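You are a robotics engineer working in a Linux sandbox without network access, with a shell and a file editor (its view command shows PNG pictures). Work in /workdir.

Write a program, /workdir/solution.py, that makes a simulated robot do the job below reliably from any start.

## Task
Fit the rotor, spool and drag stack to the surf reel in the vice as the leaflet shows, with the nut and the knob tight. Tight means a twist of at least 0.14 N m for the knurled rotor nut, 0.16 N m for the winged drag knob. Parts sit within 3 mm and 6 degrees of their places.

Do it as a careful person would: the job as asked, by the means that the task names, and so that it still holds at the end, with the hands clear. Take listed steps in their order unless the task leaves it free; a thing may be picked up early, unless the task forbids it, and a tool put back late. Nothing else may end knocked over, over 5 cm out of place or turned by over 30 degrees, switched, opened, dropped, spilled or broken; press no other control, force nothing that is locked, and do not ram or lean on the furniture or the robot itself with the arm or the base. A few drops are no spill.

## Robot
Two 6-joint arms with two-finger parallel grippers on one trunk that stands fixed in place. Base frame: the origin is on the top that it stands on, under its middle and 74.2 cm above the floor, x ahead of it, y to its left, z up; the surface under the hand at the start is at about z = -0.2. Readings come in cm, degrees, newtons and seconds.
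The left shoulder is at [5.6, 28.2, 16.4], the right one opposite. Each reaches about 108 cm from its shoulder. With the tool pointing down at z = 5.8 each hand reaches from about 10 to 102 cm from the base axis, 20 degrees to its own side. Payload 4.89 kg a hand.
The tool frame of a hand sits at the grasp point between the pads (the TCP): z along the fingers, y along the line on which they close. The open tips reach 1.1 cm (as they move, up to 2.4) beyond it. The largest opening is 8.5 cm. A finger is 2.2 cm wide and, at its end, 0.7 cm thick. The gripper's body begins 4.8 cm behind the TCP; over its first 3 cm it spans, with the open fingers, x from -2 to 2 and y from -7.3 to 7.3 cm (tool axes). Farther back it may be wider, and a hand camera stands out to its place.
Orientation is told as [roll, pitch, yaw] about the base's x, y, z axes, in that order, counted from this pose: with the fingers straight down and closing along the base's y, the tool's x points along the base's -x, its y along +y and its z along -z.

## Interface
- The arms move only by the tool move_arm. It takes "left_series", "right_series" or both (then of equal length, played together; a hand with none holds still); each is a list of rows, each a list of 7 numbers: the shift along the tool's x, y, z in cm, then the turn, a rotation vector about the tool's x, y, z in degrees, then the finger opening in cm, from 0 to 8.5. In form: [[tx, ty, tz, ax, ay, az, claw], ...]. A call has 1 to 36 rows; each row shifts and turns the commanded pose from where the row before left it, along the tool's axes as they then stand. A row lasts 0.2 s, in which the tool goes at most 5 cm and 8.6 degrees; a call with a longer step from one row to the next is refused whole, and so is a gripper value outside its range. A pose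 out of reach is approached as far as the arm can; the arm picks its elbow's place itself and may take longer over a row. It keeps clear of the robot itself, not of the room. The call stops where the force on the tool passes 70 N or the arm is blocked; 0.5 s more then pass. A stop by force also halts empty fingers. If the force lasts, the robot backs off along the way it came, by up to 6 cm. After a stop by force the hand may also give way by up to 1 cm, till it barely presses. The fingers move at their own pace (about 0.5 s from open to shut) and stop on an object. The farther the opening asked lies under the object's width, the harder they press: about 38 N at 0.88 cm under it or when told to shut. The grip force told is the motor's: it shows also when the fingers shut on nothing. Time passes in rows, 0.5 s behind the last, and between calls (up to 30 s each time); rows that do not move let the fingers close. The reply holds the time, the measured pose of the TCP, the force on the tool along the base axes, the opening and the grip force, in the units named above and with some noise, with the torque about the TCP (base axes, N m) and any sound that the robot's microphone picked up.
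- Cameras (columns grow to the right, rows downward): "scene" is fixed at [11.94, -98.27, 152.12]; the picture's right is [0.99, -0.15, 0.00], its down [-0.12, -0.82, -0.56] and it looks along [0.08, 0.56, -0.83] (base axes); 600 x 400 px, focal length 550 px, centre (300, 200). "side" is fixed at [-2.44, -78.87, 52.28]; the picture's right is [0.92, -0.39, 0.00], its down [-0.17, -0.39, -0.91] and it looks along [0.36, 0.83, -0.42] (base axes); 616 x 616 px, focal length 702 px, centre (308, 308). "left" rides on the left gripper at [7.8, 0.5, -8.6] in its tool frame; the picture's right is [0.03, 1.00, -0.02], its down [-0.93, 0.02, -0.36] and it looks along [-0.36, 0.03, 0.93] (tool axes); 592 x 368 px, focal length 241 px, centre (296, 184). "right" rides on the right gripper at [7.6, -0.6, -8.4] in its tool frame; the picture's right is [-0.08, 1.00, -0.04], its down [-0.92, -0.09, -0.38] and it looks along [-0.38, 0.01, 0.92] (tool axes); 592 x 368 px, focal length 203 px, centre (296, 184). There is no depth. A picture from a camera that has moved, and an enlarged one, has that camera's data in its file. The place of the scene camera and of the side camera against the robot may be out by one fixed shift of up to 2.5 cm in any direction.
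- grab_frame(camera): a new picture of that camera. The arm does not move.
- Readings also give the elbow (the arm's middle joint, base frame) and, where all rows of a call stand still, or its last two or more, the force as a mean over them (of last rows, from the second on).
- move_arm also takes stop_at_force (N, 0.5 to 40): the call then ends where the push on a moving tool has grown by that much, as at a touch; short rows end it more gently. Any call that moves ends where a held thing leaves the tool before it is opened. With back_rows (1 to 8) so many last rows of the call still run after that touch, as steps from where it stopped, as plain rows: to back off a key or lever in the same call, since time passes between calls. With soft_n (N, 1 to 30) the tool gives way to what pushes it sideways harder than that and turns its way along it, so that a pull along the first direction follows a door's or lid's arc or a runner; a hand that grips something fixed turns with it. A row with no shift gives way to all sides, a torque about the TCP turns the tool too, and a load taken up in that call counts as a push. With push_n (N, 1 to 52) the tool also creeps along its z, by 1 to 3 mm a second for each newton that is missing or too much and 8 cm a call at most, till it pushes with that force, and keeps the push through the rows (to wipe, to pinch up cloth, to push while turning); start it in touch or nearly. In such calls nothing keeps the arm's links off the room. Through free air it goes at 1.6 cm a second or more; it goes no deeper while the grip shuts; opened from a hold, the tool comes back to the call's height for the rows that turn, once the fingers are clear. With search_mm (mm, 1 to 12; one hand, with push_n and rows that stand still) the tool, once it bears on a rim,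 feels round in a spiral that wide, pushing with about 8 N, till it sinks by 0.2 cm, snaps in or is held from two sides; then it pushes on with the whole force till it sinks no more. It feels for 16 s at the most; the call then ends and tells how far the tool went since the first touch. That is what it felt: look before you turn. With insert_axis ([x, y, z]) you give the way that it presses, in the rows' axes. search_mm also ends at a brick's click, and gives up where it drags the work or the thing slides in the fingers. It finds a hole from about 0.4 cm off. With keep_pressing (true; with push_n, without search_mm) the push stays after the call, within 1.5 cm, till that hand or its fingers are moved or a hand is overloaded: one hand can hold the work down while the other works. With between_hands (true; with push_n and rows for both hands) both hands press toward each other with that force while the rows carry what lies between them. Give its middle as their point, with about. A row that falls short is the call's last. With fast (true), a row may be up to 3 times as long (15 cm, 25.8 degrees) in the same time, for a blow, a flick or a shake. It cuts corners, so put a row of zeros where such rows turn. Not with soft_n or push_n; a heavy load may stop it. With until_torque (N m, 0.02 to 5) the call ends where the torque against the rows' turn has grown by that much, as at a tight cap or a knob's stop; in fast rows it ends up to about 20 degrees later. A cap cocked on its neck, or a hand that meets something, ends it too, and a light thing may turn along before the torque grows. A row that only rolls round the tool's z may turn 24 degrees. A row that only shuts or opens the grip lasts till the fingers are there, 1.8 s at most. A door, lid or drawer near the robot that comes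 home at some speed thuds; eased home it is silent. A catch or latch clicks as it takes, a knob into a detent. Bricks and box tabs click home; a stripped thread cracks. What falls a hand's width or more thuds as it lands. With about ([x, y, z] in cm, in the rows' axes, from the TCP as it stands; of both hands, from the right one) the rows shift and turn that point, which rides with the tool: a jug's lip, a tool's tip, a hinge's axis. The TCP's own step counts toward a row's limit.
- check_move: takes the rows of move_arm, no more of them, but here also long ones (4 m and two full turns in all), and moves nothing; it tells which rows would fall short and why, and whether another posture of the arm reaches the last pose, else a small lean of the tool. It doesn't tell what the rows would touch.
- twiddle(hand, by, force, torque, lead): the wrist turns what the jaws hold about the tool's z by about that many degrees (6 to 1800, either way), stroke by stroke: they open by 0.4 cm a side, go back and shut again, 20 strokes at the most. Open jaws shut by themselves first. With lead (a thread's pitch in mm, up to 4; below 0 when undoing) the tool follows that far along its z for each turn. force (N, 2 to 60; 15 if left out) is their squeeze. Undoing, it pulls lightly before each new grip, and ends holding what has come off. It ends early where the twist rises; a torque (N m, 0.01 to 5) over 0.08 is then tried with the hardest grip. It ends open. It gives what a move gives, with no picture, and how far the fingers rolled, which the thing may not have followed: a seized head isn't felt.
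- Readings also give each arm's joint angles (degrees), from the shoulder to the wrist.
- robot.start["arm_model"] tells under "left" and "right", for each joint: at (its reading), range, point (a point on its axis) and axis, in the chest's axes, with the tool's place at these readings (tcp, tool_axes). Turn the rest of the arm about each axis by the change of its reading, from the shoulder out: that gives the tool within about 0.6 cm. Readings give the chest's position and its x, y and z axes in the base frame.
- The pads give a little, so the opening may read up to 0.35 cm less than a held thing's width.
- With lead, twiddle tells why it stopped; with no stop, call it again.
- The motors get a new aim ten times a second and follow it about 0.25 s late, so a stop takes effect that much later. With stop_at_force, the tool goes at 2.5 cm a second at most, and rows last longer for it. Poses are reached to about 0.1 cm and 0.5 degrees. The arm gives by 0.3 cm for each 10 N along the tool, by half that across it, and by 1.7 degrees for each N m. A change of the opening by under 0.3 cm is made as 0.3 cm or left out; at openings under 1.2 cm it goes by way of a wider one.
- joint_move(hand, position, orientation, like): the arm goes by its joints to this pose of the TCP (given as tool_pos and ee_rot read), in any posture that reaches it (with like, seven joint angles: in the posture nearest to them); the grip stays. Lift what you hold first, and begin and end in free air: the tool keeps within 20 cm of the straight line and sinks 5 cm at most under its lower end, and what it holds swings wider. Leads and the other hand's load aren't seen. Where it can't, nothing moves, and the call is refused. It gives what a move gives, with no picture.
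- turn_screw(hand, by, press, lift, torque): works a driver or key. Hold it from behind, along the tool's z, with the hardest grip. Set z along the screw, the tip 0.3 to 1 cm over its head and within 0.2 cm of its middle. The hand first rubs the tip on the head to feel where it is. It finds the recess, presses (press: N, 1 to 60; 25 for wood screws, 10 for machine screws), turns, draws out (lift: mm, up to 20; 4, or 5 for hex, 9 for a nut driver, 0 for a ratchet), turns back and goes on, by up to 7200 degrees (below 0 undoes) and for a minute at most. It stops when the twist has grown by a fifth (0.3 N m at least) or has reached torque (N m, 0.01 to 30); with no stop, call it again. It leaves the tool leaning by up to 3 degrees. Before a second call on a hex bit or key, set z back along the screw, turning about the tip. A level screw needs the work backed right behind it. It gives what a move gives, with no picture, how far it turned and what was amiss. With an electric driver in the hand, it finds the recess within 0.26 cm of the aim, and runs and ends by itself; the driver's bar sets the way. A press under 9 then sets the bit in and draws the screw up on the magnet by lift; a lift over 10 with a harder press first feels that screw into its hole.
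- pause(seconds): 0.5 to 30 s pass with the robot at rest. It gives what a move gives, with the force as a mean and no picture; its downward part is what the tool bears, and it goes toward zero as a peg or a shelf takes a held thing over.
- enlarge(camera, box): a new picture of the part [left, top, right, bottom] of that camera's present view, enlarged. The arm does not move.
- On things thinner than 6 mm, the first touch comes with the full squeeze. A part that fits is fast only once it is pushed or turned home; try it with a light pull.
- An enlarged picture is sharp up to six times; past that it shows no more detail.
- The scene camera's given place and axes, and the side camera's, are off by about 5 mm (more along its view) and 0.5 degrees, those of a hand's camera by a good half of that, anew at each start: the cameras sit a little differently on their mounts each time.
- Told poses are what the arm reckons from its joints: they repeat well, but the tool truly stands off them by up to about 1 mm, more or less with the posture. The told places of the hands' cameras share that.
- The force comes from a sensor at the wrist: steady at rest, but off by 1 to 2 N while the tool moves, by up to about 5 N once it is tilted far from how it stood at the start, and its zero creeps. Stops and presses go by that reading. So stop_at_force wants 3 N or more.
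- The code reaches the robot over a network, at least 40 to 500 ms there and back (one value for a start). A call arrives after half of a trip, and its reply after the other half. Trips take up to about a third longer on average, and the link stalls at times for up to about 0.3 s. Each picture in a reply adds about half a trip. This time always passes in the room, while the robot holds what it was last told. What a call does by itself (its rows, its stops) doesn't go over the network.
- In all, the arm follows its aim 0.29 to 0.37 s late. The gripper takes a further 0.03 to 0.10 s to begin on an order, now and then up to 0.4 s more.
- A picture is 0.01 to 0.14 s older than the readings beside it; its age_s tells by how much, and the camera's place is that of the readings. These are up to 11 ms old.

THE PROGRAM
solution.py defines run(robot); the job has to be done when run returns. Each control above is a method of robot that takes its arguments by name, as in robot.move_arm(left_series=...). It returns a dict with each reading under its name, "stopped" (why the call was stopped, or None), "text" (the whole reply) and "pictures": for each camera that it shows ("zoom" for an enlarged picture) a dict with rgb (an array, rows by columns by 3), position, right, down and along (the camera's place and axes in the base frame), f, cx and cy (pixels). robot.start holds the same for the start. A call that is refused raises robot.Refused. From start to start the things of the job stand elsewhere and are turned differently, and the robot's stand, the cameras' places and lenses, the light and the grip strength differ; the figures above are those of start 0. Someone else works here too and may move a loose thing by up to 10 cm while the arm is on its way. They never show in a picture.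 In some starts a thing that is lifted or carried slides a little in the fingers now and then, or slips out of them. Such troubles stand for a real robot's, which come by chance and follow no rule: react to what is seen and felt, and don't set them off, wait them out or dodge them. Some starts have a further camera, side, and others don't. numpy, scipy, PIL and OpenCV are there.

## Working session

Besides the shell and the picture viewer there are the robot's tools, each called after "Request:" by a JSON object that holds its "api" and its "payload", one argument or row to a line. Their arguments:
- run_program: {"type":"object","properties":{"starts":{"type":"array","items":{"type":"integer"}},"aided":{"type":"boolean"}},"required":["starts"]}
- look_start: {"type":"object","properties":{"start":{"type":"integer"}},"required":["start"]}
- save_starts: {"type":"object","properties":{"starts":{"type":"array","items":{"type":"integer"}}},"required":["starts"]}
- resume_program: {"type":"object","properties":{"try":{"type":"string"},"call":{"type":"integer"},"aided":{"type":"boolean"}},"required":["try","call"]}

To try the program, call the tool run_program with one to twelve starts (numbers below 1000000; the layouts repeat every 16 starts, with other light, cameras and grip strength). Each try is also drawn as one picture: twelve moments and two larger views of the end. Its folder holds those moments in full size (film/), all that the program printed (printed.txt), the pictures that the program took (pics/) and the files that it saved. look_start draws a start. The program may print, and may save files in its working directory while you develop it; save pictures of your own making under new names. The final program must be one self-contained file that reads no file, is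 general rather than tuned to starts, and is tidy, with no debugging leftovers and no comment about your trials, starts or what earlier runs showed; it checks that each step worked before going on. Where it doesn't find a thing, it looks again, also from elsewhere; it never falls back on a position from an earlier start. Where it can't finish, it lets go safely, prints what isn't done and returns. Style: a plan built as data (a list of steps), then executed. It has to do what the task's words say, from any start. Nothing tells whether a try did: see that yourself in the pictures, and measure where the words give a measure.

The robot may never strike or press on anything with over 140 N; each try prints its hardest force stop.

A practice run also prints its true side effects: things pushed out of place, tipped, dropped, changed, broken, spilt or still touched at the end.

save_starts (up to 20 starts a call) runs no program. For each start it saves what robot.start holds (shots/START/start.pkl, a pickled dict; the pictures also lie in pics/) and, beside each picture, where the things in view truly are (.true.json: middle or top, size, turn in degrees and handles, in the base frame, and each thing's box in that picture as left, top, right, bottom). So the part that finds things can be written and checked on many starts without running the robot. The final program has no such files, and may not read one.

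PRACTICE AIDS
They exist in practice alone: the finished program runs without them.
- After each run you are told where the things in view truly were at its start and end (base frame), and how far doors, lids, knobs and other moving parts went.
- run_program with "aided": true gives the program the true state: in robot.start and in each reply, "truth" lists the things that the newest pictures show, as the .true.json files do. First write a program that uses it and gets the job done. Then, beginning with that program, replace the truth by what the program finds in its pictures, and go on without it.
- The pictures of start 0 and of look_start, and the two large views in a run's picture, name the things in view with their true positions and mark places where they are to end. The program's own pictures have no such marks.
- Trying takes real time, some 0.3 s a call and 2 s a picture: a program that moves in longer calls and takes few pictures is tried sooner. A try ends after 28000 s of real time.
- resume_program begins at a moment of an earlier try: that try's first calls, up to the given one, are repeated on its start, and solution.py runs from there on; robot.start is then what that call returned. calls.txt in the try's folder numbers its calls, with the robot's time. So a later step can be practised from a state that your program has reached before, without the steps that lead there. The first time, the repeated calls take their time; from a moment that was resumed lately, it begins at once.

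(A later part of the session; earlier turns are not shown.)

```bash
cd /workdir; wc -l src/*.py x_trace.py; grep -v '^ *$' runs/018_start3/printed.txt | cut -c1-250 | head -80
```

```text
  107 src/a_geometry.py
   68 src/b1_shapes.py
  205 src/b2_parts.py
  251 src/c_vision.py
  112 src/d_bench.py
  196 src/e_arm.py
  135 src/f_pilot.py
  402 src/g_job.py
   81 src/h_plan.py
   45 x_trace.py
 1602 total
Done: survey the bench.
  [0 c38 t51] gauge x=[ 9.000e-02  2.000e-02  8.600e-01  9.600e-01 -3.100e-01  4.400e-01
  3.186e+01 -1.200e+00  1.647e+01] good=0.78 med=0.77 at [31.86 -1.2  16.47] tilt 0.0 yaw 0.0
  [1 c51 t78] gauge x=[-0.15  0.55  0.31  0.52  0.26  0.23 31.82 -1.23 16.54] good=0.81 med=0.75 at [31.82 -1.23 16.54] tilt 0.0 yaw 0.0
Done: measure the reel.
Done: take stock of the parts.
  [2 c55 t92] inspect support=0.8 colour=0.96 foot=1.05 at [ 25.88 -11.12   0.99] tilt 2.6 yaw 0.3 TRUE [25.9, -11.1] 0.8 tilt 0 yaw -91.0
  [3 c55 t92] grasp cost=0.22 side=left tilt=0.0
  [4 c61 t102] hover support=0.73 colour=0.91 d=[ 0.05 -0.02 -0.09] at [ 25.94 -11.16   0.9 ] tilt 3.2 yaw 0.3 TRUE [25.9, -11.1] 0.8 tilt 0 yaw -91.0
  [5 c63 t106] gripped w=2.2 F=[-0.3  0.2  0.4]
     SOUND 66 heard: thud
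     STOP 66 stopped in row 7 (left hand): the held thing left the tool; the commanded pose is now the measured one
Could not fit the pinion bearing: the left hand did not get there: stopped in row 7 (left hand): the held thing left the tool; the commanded pose is now the measured one.
Not done: fit the pinion bearing; fit the roller clutch; fit the clutch hood; fit the surf reel rotor; fit the knurled rotor nut; tighten the knurled rotor nut; fit the click wheel; fit the surf reel spool; fit the carbon drag disc; fit the steel dra
real 89 s, cpu 12 s
```

```bash
cd /workdir; cat src/a_geometry.py src/b1_shapes.py src/b2_parts.py
```

```text
"""Assembles the surf reel in the vice in the order of its leaflet.

Lengths are in cm, angles in degrees, poses are 4 x 4 matrices in the base frame.
A part's own frame has its origin in the middle of its foot and z along its bore.
"""
import itertools
from dataclasses import dataclass, field
from functools import cached_property

import cv2
import numpy as np
from scipy import ndimage
from scipy.optimize import least_squares
from scipy.spatial.distance import cdist
from scipy.spatial.transform import Rotation

X, Y, Z = np.eye(3)
WIDE_OPEN = 8.5
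AMPLE = 4.0   # a gap beyond which more room is of no use
ROOMY = 2.2   # the gap that a hand keeps while it moves fast
TOUCH = 4.5   # the force (N) at which a careful move stops


class Trouble(Exception):
    """A step did not work out as it should."""


# ---------------------------------------------------------------- geometry

def norm(v):
    return np.linalg.norm(v, axis=-1)


def unit(v):
    return v / (np.linalg.norm(v, axis=-1, keepdims=True) + 1e-12)


def wrap(degrees, period=360):
    return (degrees + period / 2) % period - period / 2


def heading(v):
    return np.degrees(np.arctan2(v[1], v[0]))


def angle_between(a, b):
    return np.degrees(np.arctan2(norm(np.cross(a, b)), a @ b))


def level(degrees):
    """Level unit vectors with these headings."""
    a = np.radians(degrees)
    return np.stack([np.cos(a), np.sin(a), 0 * a], -1)


def shift(v):
    pose = np.eye(4)
    pose[:3, 3] = v
    return pose


def turn(rotvec):
    pose = np.eye(4)
    pose[:3, :3] = cv2.Rodrigues(np.radians(np.asarray(rotvec, float)))[0]
    return pose


def frame(x, y, z, origin):
    pose = np.eye(4)
    pose[:3] = np.stack([x, y, z, origin], 1)
    return pose


def swivel(a, b):
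    """The shortest turn that takes one direction to another."""
    return turn(unit(np.cross(a, b)) * angle_between(a, b))


def rotvec_of(pose):
    return Rotation.from_matrix(pose[:3, :3]).as_rotvec(degrees=True)


def place(pose):
    return pose[:3, 3]


def tilt_of(pose):
    return angle_between(Z, pose[:3, 2])


def inverse(pose):
    return np.linalg.inv(pose)


def carry(pose, points):
    return points @ pose[:3, :3].T + pose[:3, 3]


def grid(*axes):
    return np.stack(np.meshgrid(*axes, indexing="ij"), -1)


def hand_down(position, yaw=0.0):
    """The pose of a tool that points straight down."""
    return shift(position) @ turn(Z * yaw) @ np.diag([-1.0, 1, -1, 1])


# ---------------------------------------------------------------- shapes, as rows of balls (x, y, z, radius)

def balls(points, radius):
    points = np.reshape(points, (-1, 3))
    return np.c_[points, np.full(len(points), radius)]


def rod(start, end, radius):
    return balls(np.linspace(start, end, int(norm(np.subtract(end, start)) / (0.7 * radius)) + 2), radius)


def block(*bounds, ball=0.3):
    points = grid(*(np.linspace(low + ball, high - ball, int((high - low) / (2.5 * ball)) + 1) for low, high in bounds))
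    surface = np.ones(points.shape[:3], bool)
    surface[1:-1, 1:-1, :-1] = False
    return balls(points[surface], ball)


def drum(radius, low, high):
    ball = min(0.4, (high - low) / 2)
    rim = level(np.arange(0, 360, 35 / radius)) * (radius - ball)
    return balls([rim + Z * z for z in np.linspace(low + ball, high - ball, int(high - low) + 2)], ball)


def moved(pose, shape):
    return np.c_[carry(pose, shape[:, :3]), shape[:, 3]]


def bounds_of(shape):
    return np.c_[(shape[:, :3] - shape[:, 3:]).min(0), (shape[:, :3] + shape[:, 3:]).max(0)]


def gap_between(shape, other):
    return np.min(cdist(shape[:, :3], other[:, :3]) - shape[:, 3:] - other[:, 3], initial=AMPLE)


def gap_to_boxes(boxes, pose, shape):
    """The least gap between a shape and boxes that stand at this pose, each (low, high) along x, y and z."""
    local = moved(inverse(pose), shape)
    beyond = np.maximum(boxes[..., 0].min(0) - local[:, :3], local[:, :3] - boxes[..., 1].max(0))
    local = local[beyond.max(1) - local[:, 3] < AMPLE]
    outside = np.abs(local[:, None, :3] - boxes.mean(2)) - np.ptp(boxes, axis=2) / 2
    return np.min(norm(np.maximum(outside, 0)) + np.minimum(outside.max(2), 0) - local[:, 3:], initial=AMPLE)


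def finger_reach(opening):
    """How far the fingertips stand beyond the TCP; they swing forward on an arc as they shut."""
    return np.sqrt(5.71 ** 2 - ((opening - 1.27) / 2) ** 2) - 3.27


def finger_boxes(opening):
    """Boxes round the fingers and their links, in the tool's frame."""
    pad, tip = opening / 2, finger_reach(opening)
    one = np.array([[(-1.1, 1.1), (pad, pad + 0.7), (tip - 3.8, tip)],
                    [(-0.9, 0.9), (pad, pad + 1.4), (tip - 4.2, tip - 0.7)],
                    [(-1.9, 1.9), (pad, pad + 3.2), (tip - 6.5, tip - 4.2)],
                    [(-2.0, 2.0), (0, max(6.3, pad + 3.2)), (-9.5, tip - 6.5)]])
    other = one.copy()
    other[:, 1] = -one[:, 1, ::-1]
    return np.concatenate([one, other])


def hand_boxes(opening):
    """Boxes round the whole hand: the fingers, the body, and the camera with its bracket."""
    body, camera = [(-3.8, 3.8), (-3.8, 3.8), (-16, -8)], [(-5.5, 10.7), (-2.2, 2.2), (-14, -7.6)]
    return np.concatenate([finger_boxes(opening), [body, camera]])


# ---------------------------------------------------------------- the parts

ALL, NEAR, FAR = 0, 1, -1


@dataclass(frozen=True)
class Edge:
    """An edge of a part: points on it, their tangents, the side on which a camera sees it, its unevenness."""
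    points: np.ndarray
    tangents: np.ndarray
    side: int = ALL
    rough: float = 0.0

    def seen_from(self, eye):
        facing = (np.cross(self.tangents, Z) * unit(eye - self.points)).sum(1)
        seen = (self.side == ALL) | (self.side * facing > 0.05)
        return self.points[seen], self.tangents[seen]


@dataclass(frozen=True)
class Flanks:
    """The two outlines of an upright round or oval body. Each end is (x, y, z, radius along x, radius along y)."""
    foot: tuple
    top: tuple
    rough: float = 0.0

    def seen_from(self, eye):
        sections = np.linspace(self.foot, self.top, int(7 * (self.top[2] - self.foot[2])) + 2)
        middles, radii = sections[:, :3], np.pad(sections[:, 3:], ((0, 0), (0, 1)))
        out = radii * unit(radii * np.cross(Z, eye - middles))
        flanks = np.array([middles + out, middles - out])
        return flanks.reshape(-1, 3), unit(np.gradient(flanks, axis=1)).reshape(-1, 3)


def barrel(radius, low, high, rough=0.0):
    return Flanks((0, 0, low, radius, radius), (0, 0, high, radius, radius), rough)


def ring(radius, height, side=ALL, rough=0.0):
    out = level(np.arange(0, 360, 6 / radius ** 0.5))
    return Edge(out * radius + Z * height, np.cross(Z, out), side, rough)


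def curve(points, side=ALL, rough=0.0):
    return Edge(points, unit(np.gradient(points, axis=0)), side, rough)


def bail(radius):
    out = level(np.arange(-75, 76, 3))
    return curve(out * radius + np.outer(4.9 + 0.8 * out[:, 0], Z), rough=.04)


def rotor_arm(y):
    end = level(np.arange(0, 360, 15)) * [.52, .3, 0] + [0, y, 5.74]
    return Flanks((0, y, 2, .74, .36), (0, y, 5.6, .52, .3)), curve(end, FAR)


def rectangle(x, y, z, side):
    corners = np.array([[x, -y, z], [x, y, z], [-x, y, z], [-x, -y, z]])
    return [curve(np.linspace(a, b, int(8 * norm(b - a)))[1:-1], side) for a, b in zip(corners, np.roll(corners, -1, 0))]


@dataclass(frozen=True)
class Colour:
    """A range of colours: the hue with its spread, and bounds for saturation and brightness."""
    hue: float = 0
    spread: float = 180
    saturation: tuple = (0, 1)
    brightness: tuple = (30, 1000)

    def likeness(self, hsv):
        """1 for colours in the range, falling off to 0 outside it."""
        hue, saturation, brightness = np.moveaxis(hsv, -1, 0)
        off = (np.maximum(np.abs(wrap(hue - self.hue)) - self.spread, 0) / 6,
               (saturation - np.clip(saturation, *self.saturation)) / 0.08,
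               (brightness - np.clip(brightness, *self.brightness)) / 20)
        return np.exp(-sum(v ** 2 for v in off))


RED = Colour(0, 12, (.6, 1))
ORANGE = Colour(10, 14, (.42, 1))
COPPER = Colour(30, 8, (.42, 1))
GOLD = Colour(45, 13, (.25, 1))
GREEN = Colour(150, 20, (.3, 1))
BLUE = Colour(226, 20, (.3, 1))
BLACK = Colour(saturation=(0, .35), brightness=(0, 85))
SILVER = Colour(saturation=(0, .16), brightness=(95, 1000))
SEAL = Colour(345, 40, (.1, 1))


@dataclass(frozen=True)
class Band:
    """A flat ring of one colour on a part's upper side."""
    inner: float
    outer: float
    height: float
    colour: Colour


@dataclass(frozen=True)
class Grip:
    """A way to hold a part: its width there, the heights between which the fingertips end, the hand's turns."""
    width: float
    low: float
    high: float
    yaws: tuple = tuple(range(0, 360, 15))
    aside: float = 0.0
    demerit: float = 0.0

    def tool(self, yaw, tilt, floor):
        """The tool's pose in the part's frame, or None if the fingertips cannot get low enough above this floor."""
        ahead = np.clip(tilt / 40, -0.5, 0.5)
        height = max(self.low, floor + (1.1 - abs(ahead)) * abs(np.sin(np.radians(tilt))))
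        if height > self.high:
            return None
        return hand_down([0, self.aside, height], yaw) @ turn(Y * tilt) @ shift([ahead, 0, -finger_reach(self.width)])


@dataclass(frozen=True, eq=False)
class Part:
    name: str
    radius: float
    height: float
    edges: tuple
    bands: tuple = ()
    grips: tuple = ()
    shape: np.ndarray = None
    yaws: tuple = (0,)   # the turns about its bore in which it looks different

    @cached_property
    def body(self):
        return drum(self.radius, 0, self.height) if self.shape is None else self.shape

    def middle(self, pose):
        return carry(pose, Z * self.height / 2)


def drag_disc(name, colour):
    return Part(name, 1.65, .15, (ring(1.65, .14, FAR), ring(1.65, .01, NEAR), ring(.35, .12, NEAR)),
                (Band(.35, 1.65, .15, colour),), (Grip(3.28, -.25, .05),))


BEARING = Part(
    "pinion bearing", 1.1, .8,
    (ring(.93, .81), ring(.70, .81), ring(1.08, .8, FAR), ring(1.1, .02, NEAR)),
    (Band(.93, 1.1, .8, SILVER), Band(.7, .93, .8, SEAL), Band(.52, .7, .8, SILVER)), (Grip(2.2, .25, .55),))
CLUTCH = Part(
    "roller clutch", 1.4, 1.55,
    (ring(1.34, 1.2, FAR, .05), ring(1.23, 1.2, rough=.02), ring(.75, 1.54, FAR), ring(.75, 1.2, NEAR),
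     ring(.54, 1.49, NEAR), ring(1.34, 0, NEAR, .05)),
    (Band(.75, 1.34, 1.2, SILVER), Band(.54, .75, 1.5, GOLD)), (Grip(2.72, .45, .8),))
HOOD = Part(
    "clutch hood", 1.9, 1.85,
    (ring(1.9, 1.81), ring(.8, 1.8, NEAR), ring(1.9, .03, NEAR), barrel(1.9, .1, 1.7)),
    (Band(.8, 1.9, 1.8, ORANGE),), (Grip(3.8, .9, 1.3),))
ROTOR = Part(
    "surf reel rotor", 4.3, 5.8,
    (ring(2.7, 2.12, FAR), ring(2.7, 0, NEAR), ring(.53, 2.05, NEAR), ring(.68, 2.2), bail(4.08), bail(4.28),
     *rotor_arm(3.8), *rotor_arm(-3.8)),
    (Band(.58, 2.7, 2.2, BLUE),), (Grip(.89, 4, 4.5, (0, 180), 3.9), Grip(.89, 4, 4.5, (0, 180), -3.9)),
    np.concatenate([drum(2.7, 0, 2.2), rod((0, 3.8, 1), (0, 3.8, 5.3), .6), rod((0, -3.8, 1), (0, -3.8, 5.3), .6),
                    balls(bail(4.18).points, .15)]), tuple(range(0, 360, 10)))
NUT = Part(
    "knurled rotor nut", 1.1, 1.4,
    (ring(1.08, 1.4, rough=.03), ring(.65, 1.4), ring(1.08, 0, NEAR, .03), barrel(1.09, .1, 1.3)),
    (Band(.58, 1.08, 1.4, GOLD),), (Grip(2.2, .5, 1),))
CLICK = Part(
    "click wheel", 1.1, .8,
    (ring(1.05, .8, rough=.06), ring(.455, .8), ring(1.07, 0, NEAR, .06)),
    (Band(.42, 1.03, .8, GREEN),), (Grip(2.2, .2, .55),))
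SPOOL = Part(
    "surf reel spool", 3.05, 4.35,
    (ring(2.98, 4.22), ring(1.86, 4.35), ring(3.05, 0, NEAR), ring(.31, 2.34)),
    (Band(1.86, 2.98, 4.3, SILVER),), (Grip(5.9, 3.4, 3.8),))
CARBON = drag_disc("carbon drag disc", BLACK)
STEEL = drag_disc("steel drag disc", SILVER)
BRONZE = drag_disc("bronze drag disc", COPPER)
PLATE = Part(
    "pressure plate", 1.65, .6,
    (ring(1.65, .2, FAR), ring(1.63, .02, NEAR), ring(.9, .6, NEAR), ring(.34, .54, NEAR)),
    (Band(.35, 1.65, .3, RED),), (Grip(3.28, -.2, .1),))
KNOB = Part(
    "winged drag knob", 2.1, 2.3,
    (ring(1.81, .95), ring(1.54, .95), ring(2.1, .79, FAR), ring(2.09, .62, NEAR), *rectangle(1.85, .47, 2.22, FAR)),
    (Band(1.81, 2.1, .9, BLACK), Band(1.5, 1.81, .95, GOLD)),
    (Grip(.98, 1.25, 1.8, (0, 180)), Grip(3.7, 1.25, 1.8, (90, 270), demerit=.4), Grip(4.2, .35, .55, demerit=.8)),
    yaws=tuple(range(0, 180, 10)))

# The reel's frame has its origin at the tip of the shaft and x towards the vice.
SHAFT_HEIGHT = 16.6
SHAFT = Part("shaft", 1.9, 0, (ring(1.9, -7.6), ring(1.22, -7.6, NEAR), barrel(.5, -7.2, -5.3), barrel(.3, -3.6, -1.1),
                               ring(.3, -.18, FAR, .02)))
VICE = Part("vice", 0, 0, tuple(rectangle(3.6, 4.4, 0, ALL)))
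VICE_PLATE = shift([10.6, 0, .6 - SHAFT_HEIGHT])
REEL_MARKS = ((BLUE, 0, -10.6), (BLUE, 1.5, -10.6), (BLUE, 4.5, -10.3), (BLUE, 6, -9.8), (BLUE, 7.5, -9.3),
              (GOLD, 0, -6.3), (GOLD, 0, -4.8))   # colour, x, z
REEL_SHAPE = moved(shift(-Z * SHAFT_HEIGHT), np.concatenate([
    rod((0, 0, 3.4), (1.2, 0, 3.4), 2.4), rod((0, 0, 5.2), (1.2, 0, 5.2), 2.4), drum(2, 6.5, 9),      # body
    rod((3, 0, 5.6), (9.5, 0, 7.7), .7), rod((9.5, 0, 7), (9.5, 0, 10.6), .8),                          # stem, foot
    rod((1, -2.4, 4.5), (1, 4.2, 4.5), .6), rod((1, 4, 4.5), (-4.6, 4.8, 4.5), .4),                     # crank
    rod((-4.6, 6.2, 4.5), (-4.6, 7.2, 4.5), 1.3),                                                       # its knob
    block((7, 14.2), (-4.4, 4.4), (0, .8)), block((8.3, 12.8), (-2.8, 2.8), (.8, 9.2)),                 # vice
    rod((12, -3, 6), (12, -6, 6), .7), rod((12, -6, 3), (12, -6, 9), .4)]))                             # its screw
```

```bash
cd /workdir; cat src/c_vision.py src/d_bench.py
```

```text
# ---------------------------------------------------------------- pictures

BENCH_COLOUR = np.array([135, 150, 146])
COARSE = 2   # by how much a picture is shrunk for a wide search


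def lookup(image, pixels):
    """The image's values at these pixel places, nought outside it."""
    flat = pixels.reshape(-1, pixels.shape[-2], 2).astype(np.float32) - 0.5
    values = cv2.remap(image, flat, None, cv2.INTER_LINEAR)
    return values.reshape(pixels.shape[:-1] + image.shape[2:])


class Picture:
    """A picture from a hand's camera, placed with that camera's present calibration."""

    def __init__(self, raw, camera, tool, opening):
        self.camera, self.tool, self.opening = camera, tool, opening
        self.rgb = np.asarray(raw["rgb"], np.uint8)
        self.size = np.array(self.rgb.shape[1::-1])
        self.f, self.centre = raw["f"], np.array([raw["cx"], raw["cy"]])
        self.told = frame(raw["right"], raw["down"], raw["along"], raw["position"])

    @property
    def pose(self):
        return self.told @ self.camera.correction

    def project(self, points):
        local = carry(inverse(self.pose), points)
        return self.centre + self.f * local[..., :2] / np.maximum(local[..., 2:], 0.1)

    def rays(self, pixels):
        local = np.concatenate([(pixels - self.centre) / self.f, np.ones_like(pixels[..., :1])], -1)
        return unit(local @ self.pose[:3, :3].T)

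    def shows(self, pixels):
        return lookup(self.unhidden, pixels) > 0

    def mask(self, shape, point):
        """Marks as hidden what this shape covers in front of the point."""
        depths = carry(inverse(self.pose), shape[:, :3])[:, 2]
        ahead = (depths > shape[:, 3] + 3) & (depths < carry(inverse(self.pose), point)[2] - 1.5)
        for pixel, radius in zip(self.project(shape[ahead, :3]), self.f * (shape[ahead, 3] + 0.1) / depths[ahead]):
            cv2.circle(self.unhidden, pixel.astype(int).tolist(), int(radius), 0, -1)

    @cached_property
    def unhidden(self):
        """0 where the hand's own fingers or other known things hide the view, else 1."""
        mask = np.ones(self.rgb.shape[:2], np.uint8)
        for box in finger_boxes(self.opening):
            corners = self.project(carry(self.tool, grid(*box).reshape(-1, 3)))
            cv2.fillConvexPoly(mask, cv2.convexHull(corners.astype(np.int32)), 0)
        return mask

    @cached_property
    def colours(self):
        """The picture with exposure and colour cast taken out, reckoned from the pale bench in it."""
        sample = cv2.blur(self.rgb, (7, 7))[::4, ::4].reshape(-1, 3) + 1.0
        bright = sample[sample.min(1) > 0.45 * np.percentile(sample.min(1), 95)]
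        green = np.log(bright[:, 1] / bright[:, 0])
        low, high = np.percentile(green, [65, 90])
        bench = np.median(bright[(green >= low) & (green <= high)], axis=0)
        return (self.rgb * (BENCH_COLOUR / bench)).astype(np.float32)

    @cached_property
    def hsv(self):
        return cv2.cvtColor(cv2.GaussianBlur(self.colours, (0, 0), 0.7), cv2.COLOR_RGB2HSV)

    @cached_property
    def edges(self):
        return 2.5 * cv2.GaussianBlur(edge_field(self.colours, 0.03), (0, 0), 1.0)

    @cached_property
    def coarse_edges(self):
        small = cv2.resize(self.colours, None, fx=1 / COARSE, fy=1 / COARSE, interpolation=cv2.INTER_AREA)
        shown = cv2.resize(self.unhidden, small.shape[1::-1])[..., None]
        return cv2.GaussianBlur(edge_field(small, 0.03) * shown, (0, 0), 1.2)

    def from_above(self, image, chart, height):
        """An image of this picture's size, redrawn on the chart as if all of it lay at this height."""
        corners = np.array([[0, 0], [1, 0], [0, 1]])
        origin, right, down = carry(inverse(self.pose), np.c_[chart.places(corners), np.full(3, height)])
        lens = np.array([[self.f, 0, self.centre[0] - 0.5], [0, self.f, self.centre[1] - 0.5], [0, 0, 1]])
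        warp = lens @ np.c_[down - origin, right - origin, origin]
        return cv2.warpPerspective(image, warp, chart.shape[::-1], flags=cv2.INTER_LINEAR | cv2.WARP_INVERSE_MAP)


class Chart:
    """A raster over a level rectangle; its first index runs along x, its second along y."""

    def __init__(self, low, high, cell):
        self.low, self.cell = np.array(low[:2], float), cell
        self.shape = tuple(int(n) for n in (np.array(high[:2]) - self.low) / cell)

    def places(self, indices):
        return self.low + self.cell * np.asarray(indices)

    def indices(self, places):
        return np.round((places[..., :2] - self.low) / self.cell).astype(int)


def edge_field(colours, faint):
    """Thin edges of a picture as (cos, sin) of twice their normal's angle, up to 1 long."""
    smooth = cv2.GaussianBlur(np.log(colours + 20), (0, 0), 1.0)
    gx, gy = cv2.Sobel(smooth, -1, 1, 0) / 8, cv2.Sobel(smooth, -1, 0, 1) / 8
    double = np.dstack([(gx * gx - gy * gy).sum(2), (2 * gx * gy).sum(2)])
    strength = np.sqrt(norm(double))
    normal = np.arctan2(double[..., 1], double[..., 0]) / 2
    step = np.dstack([np.cos(normal), np.sin(normal)])
    pixels = grid(*map(np.arange, strength.shape))[..., ::-1] + 0.5
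    ridge = (strength >= lookup(strength, pixels + step)) & (strength > lookup(strength, pixels - step))
    weight = ridge * strength ** 2 / (strength ** 2 + faint ** 2)
    return (unit(double) * weight[..., None]).astype(np.float32)


# ---------------------------------------------------------------- fitting a part's edges

def outline(part, pose, picture):
    """Points on the part's visible edges (its own frame), their normals in the picture, their play in pixels."""
    eye = carry(inverse(pose), place(picture.pose))
    pieces = [edge.seen_from(eye) for edge in part.edges]
    points, tangents = map(np.concatenate, zip(*pieces))
    rough = np.repeat([edge.rough for edge in part.edges], [len(piece[0]) for piece in pieces])
    pixels = picture.project(carry(pose, points))
    along = unit(picture.project(carry(pose, points + 0.01 * tangents)) - pixels)
    play = np.hypot(0.7, np.hypot(rough, 0.012) * picture.f / norm(eye))
    return points, along[:, ::-1] * [1, -1], play


def doubled(normals):
    return np.stack([normals[..., 0] ** 2 - normals[..., 1] ** 2, 2 * normals[..., 0] * normals[..., 1]], -1)


def correlate(image, kernel):
    image, kernel = np.atleast_3d(image, kernel.astype(np.float32))
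    return sum(cv2.filter2D(image[..., i], -1, kernel[..., i], borderType=cv2.BORDER_CONSTANT)
               for i in range(image.shape[2]))


def slide_onto(part, pose, shifts, pictures):
    """Picks the shift of a guessed pose by which its outline lies best on the edges. Returns score and pose."""
    middle = carry(pose, part.edges[0].points.mean(0))
    scores = 0
    for picture in pictures:
        points, normals, _ = outline(part, pose, picture)
        offsets = np.round((picture.project(carry(pose, points)) - picture.project(middle)) / COARSE).astype(int)
        half = np.abs(offsets).max()
        kernel = np.zeros((2 * half + 1, 2 * half + 1, 2))
        np.add.at(kernel, (offsets[:, 1] + half, offsets[:, 0] + half), doubled(normals) / len(points))
        scores += lookup(correlate(picture.coarse_edges, kernel), picture.project(middle + shifts) / COARSE)
    return scores.max(), shift(shifts.reshape(-1, 3)[scores.argmax()]) @ pose


def match_edges(part, pose, picture, reach):
    """Pairs the outline with the edges next to it. Returns a pose's misfits and the count of points tried."""
    points, normals, play = outline(part, pose, picture)
    pixels = picture.project(carry(pose, points))
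    steps = np.arange(-16, 16.1, 0.5)
    lines = pixels[:, None] + normals[:, None] * steps[:, None]
    profiles = lookup(picture.colours, np.clip(lines, 1, picture.size - 1))
    slope = norm(ndimage.gaussian_filter1d(profiles, 2.0, axis=1, order=1))
    contrast = slope / (profiles.mean(2) + 20)
    crest = (slope >= np.roll(slope, 1, 1)) & (slope > np.roll(slope, -1, 1)) & (contrast > 0.006)
    merit = crest * np.sqrt(contrast) * np.exp(-0.5 * (steps / (reach * play[:, None])) ** 2)
    index = merit[:, 1:-1].argmax(1) + 1
    rows = np.arange(len(points))
    before, at, after = (slope[rows, index + i] for i in (-1, 0, 1))
    offset = steps[index] + 0.25 * np.clip((after - before) / (2 * at - before - after + 1e-9), -1, 1)
    shown = picture.shows(pixels)
    found = (merit[rows, index] > 1e-3) & shown
    edges = pixels + normals * offset[:, None]

    def misfit(other):
        return (((picture.project(carry(other, points)) - edges) * normals).sum(1) / play)[found]
    return misfit, max(shown.sum(), len(points) / 3)


def tamed(misfits, scale):
    """Misfits with the large ones cut down, so that stray edges weigh little."""
    return scale * np.sign(misfits) * np.sqrt(np.log1p((misfits / scale) ** 2))


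def refine(part, pose, pictures, belief=lambda pose: []):
    """Fits the outline to the edges. Returns the pose and the share of the outline that lies on edges."""
    for reach in (5, 3, 2, 2):
        matches = [match_edges(part, pose, picture, reach) for picture in pictures]

        def misfits(x):
            other = pose @ shift(x[:3]) @ turn(x[3:] * 20)
            return np.concatenate([tamed(misfit(other), reach / 2) for misfit, _ in matches] + [belief(other), x])
        x = least_squares(misfits, np.zeros(6), max_nfev=12).x
        pose = pose @ shift(x[:3]) @ turn(x[3:] * 20)
    support = np.mean([np.sum(np.abs(misfit(pose)) < 1.5) / count for misfit, count in matches])
    return pose, support


def locate(part, guesses, shifts, pictures, belief=lambda pose: []):
    """Of the guesses, each with any of the shifts, the pose that the pictures bear out best, and its support."""
    slid = sorted((slide_onto(part, guess, shifts, pictures) for guess in guesses), key=lambda fit: -fit[0])
    return max((refine(part, pose, pictures, belief) for _, pose in slid[:4]), key=lambda fit: fit[1])


def within(*reach, step=0.07):
    """A lattice of shifts that go this far either way along x, y and z."""
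    return grid(*(np.linspace(-r, r, 2 * int(r / step) + 1) for r in reach))


def near(expected, spread, axes=np.eye(4)):
    """The belief that a pose is as expected, give or take a spread along and about each of these axes."""
    def belief(pose):
        change = inverse(axes) @ pose @ inverse(expected) @ axes
        return np.r_[place(change), rotvec_of(change)] / spread
    return belief


def likeness(part, pose, picture):
    """How well the colours at this pose are the part's, from 0 to 1."""
    shares = []
    for band in part.bands:
        radii = np.linspace(band.inner, band.outer, 5)[1:-1, None, None]
        pixels = picture.project(carry(pose, level(np.arange(0, 360, 10)) * radii + Z * band.height))
        shown = picture.shows(pixels)
        shares.append(np.sum(lookup(band.colour.likeness(picture.hsv), pixels) * shown) / (shown.sum() + 1))
    return np.prod(shares) ** (1 / len(shares))


def sightings(part, picture, ground):
    """Places where a picture from straight above shows rings and colours like the part's, as (x, y, score)."""
    depth = place(picture.pose)[2] - ground - part.bands[0].height
    scale = picture.f / depth
    half = int(max(band.outer for band in part.bands) * scale) + 2
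    offsets = grid(*[np.arange(-half, half + 1.0)] * 2)[..., ::-1]
    radii = {radius for band in part.bands for radius in (band.inner, band.outer)}
    rings = sum(np.clip(1 - np.abs(norm(offsets) - radius * scale), 0, 1) / radius ** 0.5 for radius in radii)
    score = correlate(picture.edges, doubled(unit(offsets)) * rings[..., None] / rings.sum())
    for band in part.bands:
        width = max((band.outer - band.inner) / 2, 0.8 / scale)
        area = np.clip(1 - np.abs(norm(offsets) / scale - (band.inner + band.outer) / 2) / width, 0, 1)
        share = correlate(band.colour.likeness(picture.hsv) * picture.unhidden, area / area.sum())
        score *= np.maximum(share, 0) ** (1 / len(part.bands))
    peaks = (score > 0.2) & (score == ndimage.maximum_filter(score, 2 * half))
    rays = picture.rays(np.argwhere(peaks)[:, ::-1] + 0.5)
    return np.c_[place(picture.pose)[:2] - rays[:, :2] / rays[:, 2:] * depth, score[peaks]]


@dataclass
class Camera:
    """What is known of a hand's camera beyond the data that come with its pictures."""
    correction: np.ndarray = field(default_factory=lambda: np.eye(4))


# ---------------------------------------------------------------- the workplace

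BOARD = 0.8          # the thickness of a parts board, and the height of the posts on it
LEAFLET_SLOPE = 1.9
LEAFLET_HEIGHT = 27.0
WORK_RADIUS = 58.0   # what lies farther from the reel belongs to another job


class Bench:
    """What the pictures from above have shown of the workplace, and what has been done there since."""

    def __init__(self, parts):
        self.loose = list(parts)
        self.fitted = []
        self.pictures = []
        self.sightings = {part: np.empty((0, 3)) for part in parts}
        self.reel = None
        self.height = 0.0
        self.chart = Chart((-20, -90), (95, 110), 0.5)
        self.bare = np.zeros(self.chart.shape, bool)
        self.walls = np.empty((0, 3))
        self.backdrop = balls([], 0)

    def find_reel(self):
        """Finds the reel roughly, as the place where the pictures agree on the colours of its body, stem and pinion."""
        chart = Chart((5, -50), (70, 60), 0.25)
        shares = []
        for colour, _, z in REEL_MARKS:
            seen = sum(p.from_above(np.dstack([colour.likeness(p.hsv) * p.unhidden, p.unhidden]), chart, SHAFT_HEIGHT + z)
                       for p in self.pictures)
            shares.append(np.sqrt(cv2.GaussianBlur(seen[..., 0] / np.maximum(seen[..., 1], 1), (0, 0), 1.2)))
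        yaws = np.arange(-180, 180, 4)
        scores = np.array([np.mean([ndimage.shift(share, -level(yaw)[:2] * x / chart.cell, order=0)
                                    for share, (_, x, _) in zip(shares, REEL_MARKS)], axis=0) for yaw in yaws])
        if scores.max() < 0.7:
            raise Trouble("the reel is not to be seen")
        best = np.unravel_index(scores.argmax(), scores.shape)
        self.reel = shift([*chart.places(best[1:]), SHAFT_HEIGHT]) @ turn(Z * yaws[best[0]])

    def fix_reel(self, tip):
        """Takes the measured tip of the shaft, and finds the reel's exact heading by the edges of the vice."""
        def fit(pose):
            total = 0.0
            for picture in self.pictures:
                points, normals, _ = outline(VICE, pose @ VICE_PLATE, picture)
                total += np.sum(lookup(picture.edges, picture.project(carry(pose @ VICE_PLATE, points))) * doubled(normals))
            return total
        yaws = heading(self.reel[:3, 0]) + np.arange(-12, 12, 0.25)
        self.reel = max((shift(tip) @ turn(Z * yaw) for yaw in yaws), key=fit)
        self.height = tip[2] - SHAFT_HEIGHT

    def map_surroundings(self):
        """Finds the bare bench. Walls may stand at its sides and back, and leaflets rise behind the last of it."""
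        layers = np.array([p.from_above(np.dstack([cv2.GaussianBlur(p.colours, (0, 0), 1.2), p.unhidden]),
                                        self.chart, self.height) for p in self.pictures])
        hidden = np.repeat(layers[..., 3:] < 0.99, 3, axis=-1)
        mosaic = np.ma.median(np.ma.array(layers[..., :3], mask=hidden), axis=0).filled(0)
        red, green, blue = np.moveaxis(np.log((mosaic + 1) / BENCH_COLOUR), -1, 0)
        bare = (np.abs(green - red - 0.02) < 0.065) & (np.abs(green - blue) < 0.07) & (np.abs(green + 0.15) < 0.55)
        patches = ndimage.label(ndimage.binary_opening(bare, np.ones((7, 7))))[0]
        self.bare = (patches > 0) & (np.bincount(patches.ravel())[patches] > 400)
        if not self.bare.any():
            raise Trouble("the bench is not to be seen")

        places = self.chart.places(np.argwhere(self.bare))
        outward = level(wrap(cv2.minAreaRect(places.astype(np.float32))[2], 90) + np.array([-90, 0, 90]))[:, :2]
        self.walls = np.c_[outward, (places @ outward.T).max(0)]

        cells = self.chart.places(grid(*map(np.arange, self.chart.shape)))
        last = ndimage.grey_closing(np.where(self.bare, cells[..., 0], -99).max(0), 56)
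        foot = np.c_[last + 0.5, cells[0, :, 1], 0 * last + self.height][last > 0][::4]
        rises = np.arange(0, LEAFLET_HEIGHT + 1, 1.5)
        self.backdrop = balls([foot + [rise / LEAFLET_SLOPE, 0, rise] for rise in rises], 0.8)

    def note(self, picture):
        """Adds the parts that a picture from above seems to show."""
        picture.mask(np.concatenate([moved(self.reel, REEL_SHAPE), *self.fitted]), place(self.reel) - Z * 12)
        for part in set(self.loose):
            seen = sightings(part, picture, self.height + BOARD)
            inside = np.all(seen[:, :2] @ self.walls[:, :2].T < self.walls[:, 2], axis=1)
            seen = seen[inside & (norm(seen[:, :2] - place(self.reel)[:2]) < WORK_RADIUS)]
            self.sightings[part] = np.concatenate([self.sightings[part], seen])

    def forget(self, spot, radius, parts=None):
        for part in parts or self.sightings:
            self.sightings[part] = self.sightings[part][norm(self.sightings[part][:, :2] - spot[:2]) > radius]

    def leads(self, part, least):
        """The spots at which the part was sighted with at least this merit, the best first."""
        seen, leads = self.sightings[part][np.argsort(-self.sightings[part][:, 2])], []
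        while len(seen):
            same = norm(seen[:, :2] - seen[0, :2]) < 1.5
            merit = np.r_[seen[same, 2], 0, 0][:3] @ [0.6, 0.25, 0.15]
            leads.append((merit, np.r_[seen[0, :2], self.height + BOARD]))
            seen = seen[~same]
        return [spot for merit, spot in sorted(leads, key=lambda lead: -lead[0]) if merit >= least]

    def all_sighted(self):
        return all(len(self.leads(part, 0.5)) >= self.loose.count(part) for part in self.loose)

    def obstacles(self, without=None):
        """All that stands on the bench, but for the part or the shaft at the given spot."""
        if self.reel is None:
            return self.backdrop
        things = [(place(self.reel), rod(-Z * 7.6, -Z * 0.3, 0.5))]
        for part in set(self.loose):
            top = part.height + BOARD * (part.height < BOARD)
            things += [(spot, drum(part.radius, -BOARD, top)) for spot in self.leads(part, 0.3)[:self.loose.count(part)]]
        shapes = [moved(shift(spot), shape) for spot, shape in things if without is None or norm((spot - without)[:2]) > 2]
        return np.concatenate([self.backdrop, moved(self.reel, REEL_SHAPE), *self.fitted, *shapes])
```

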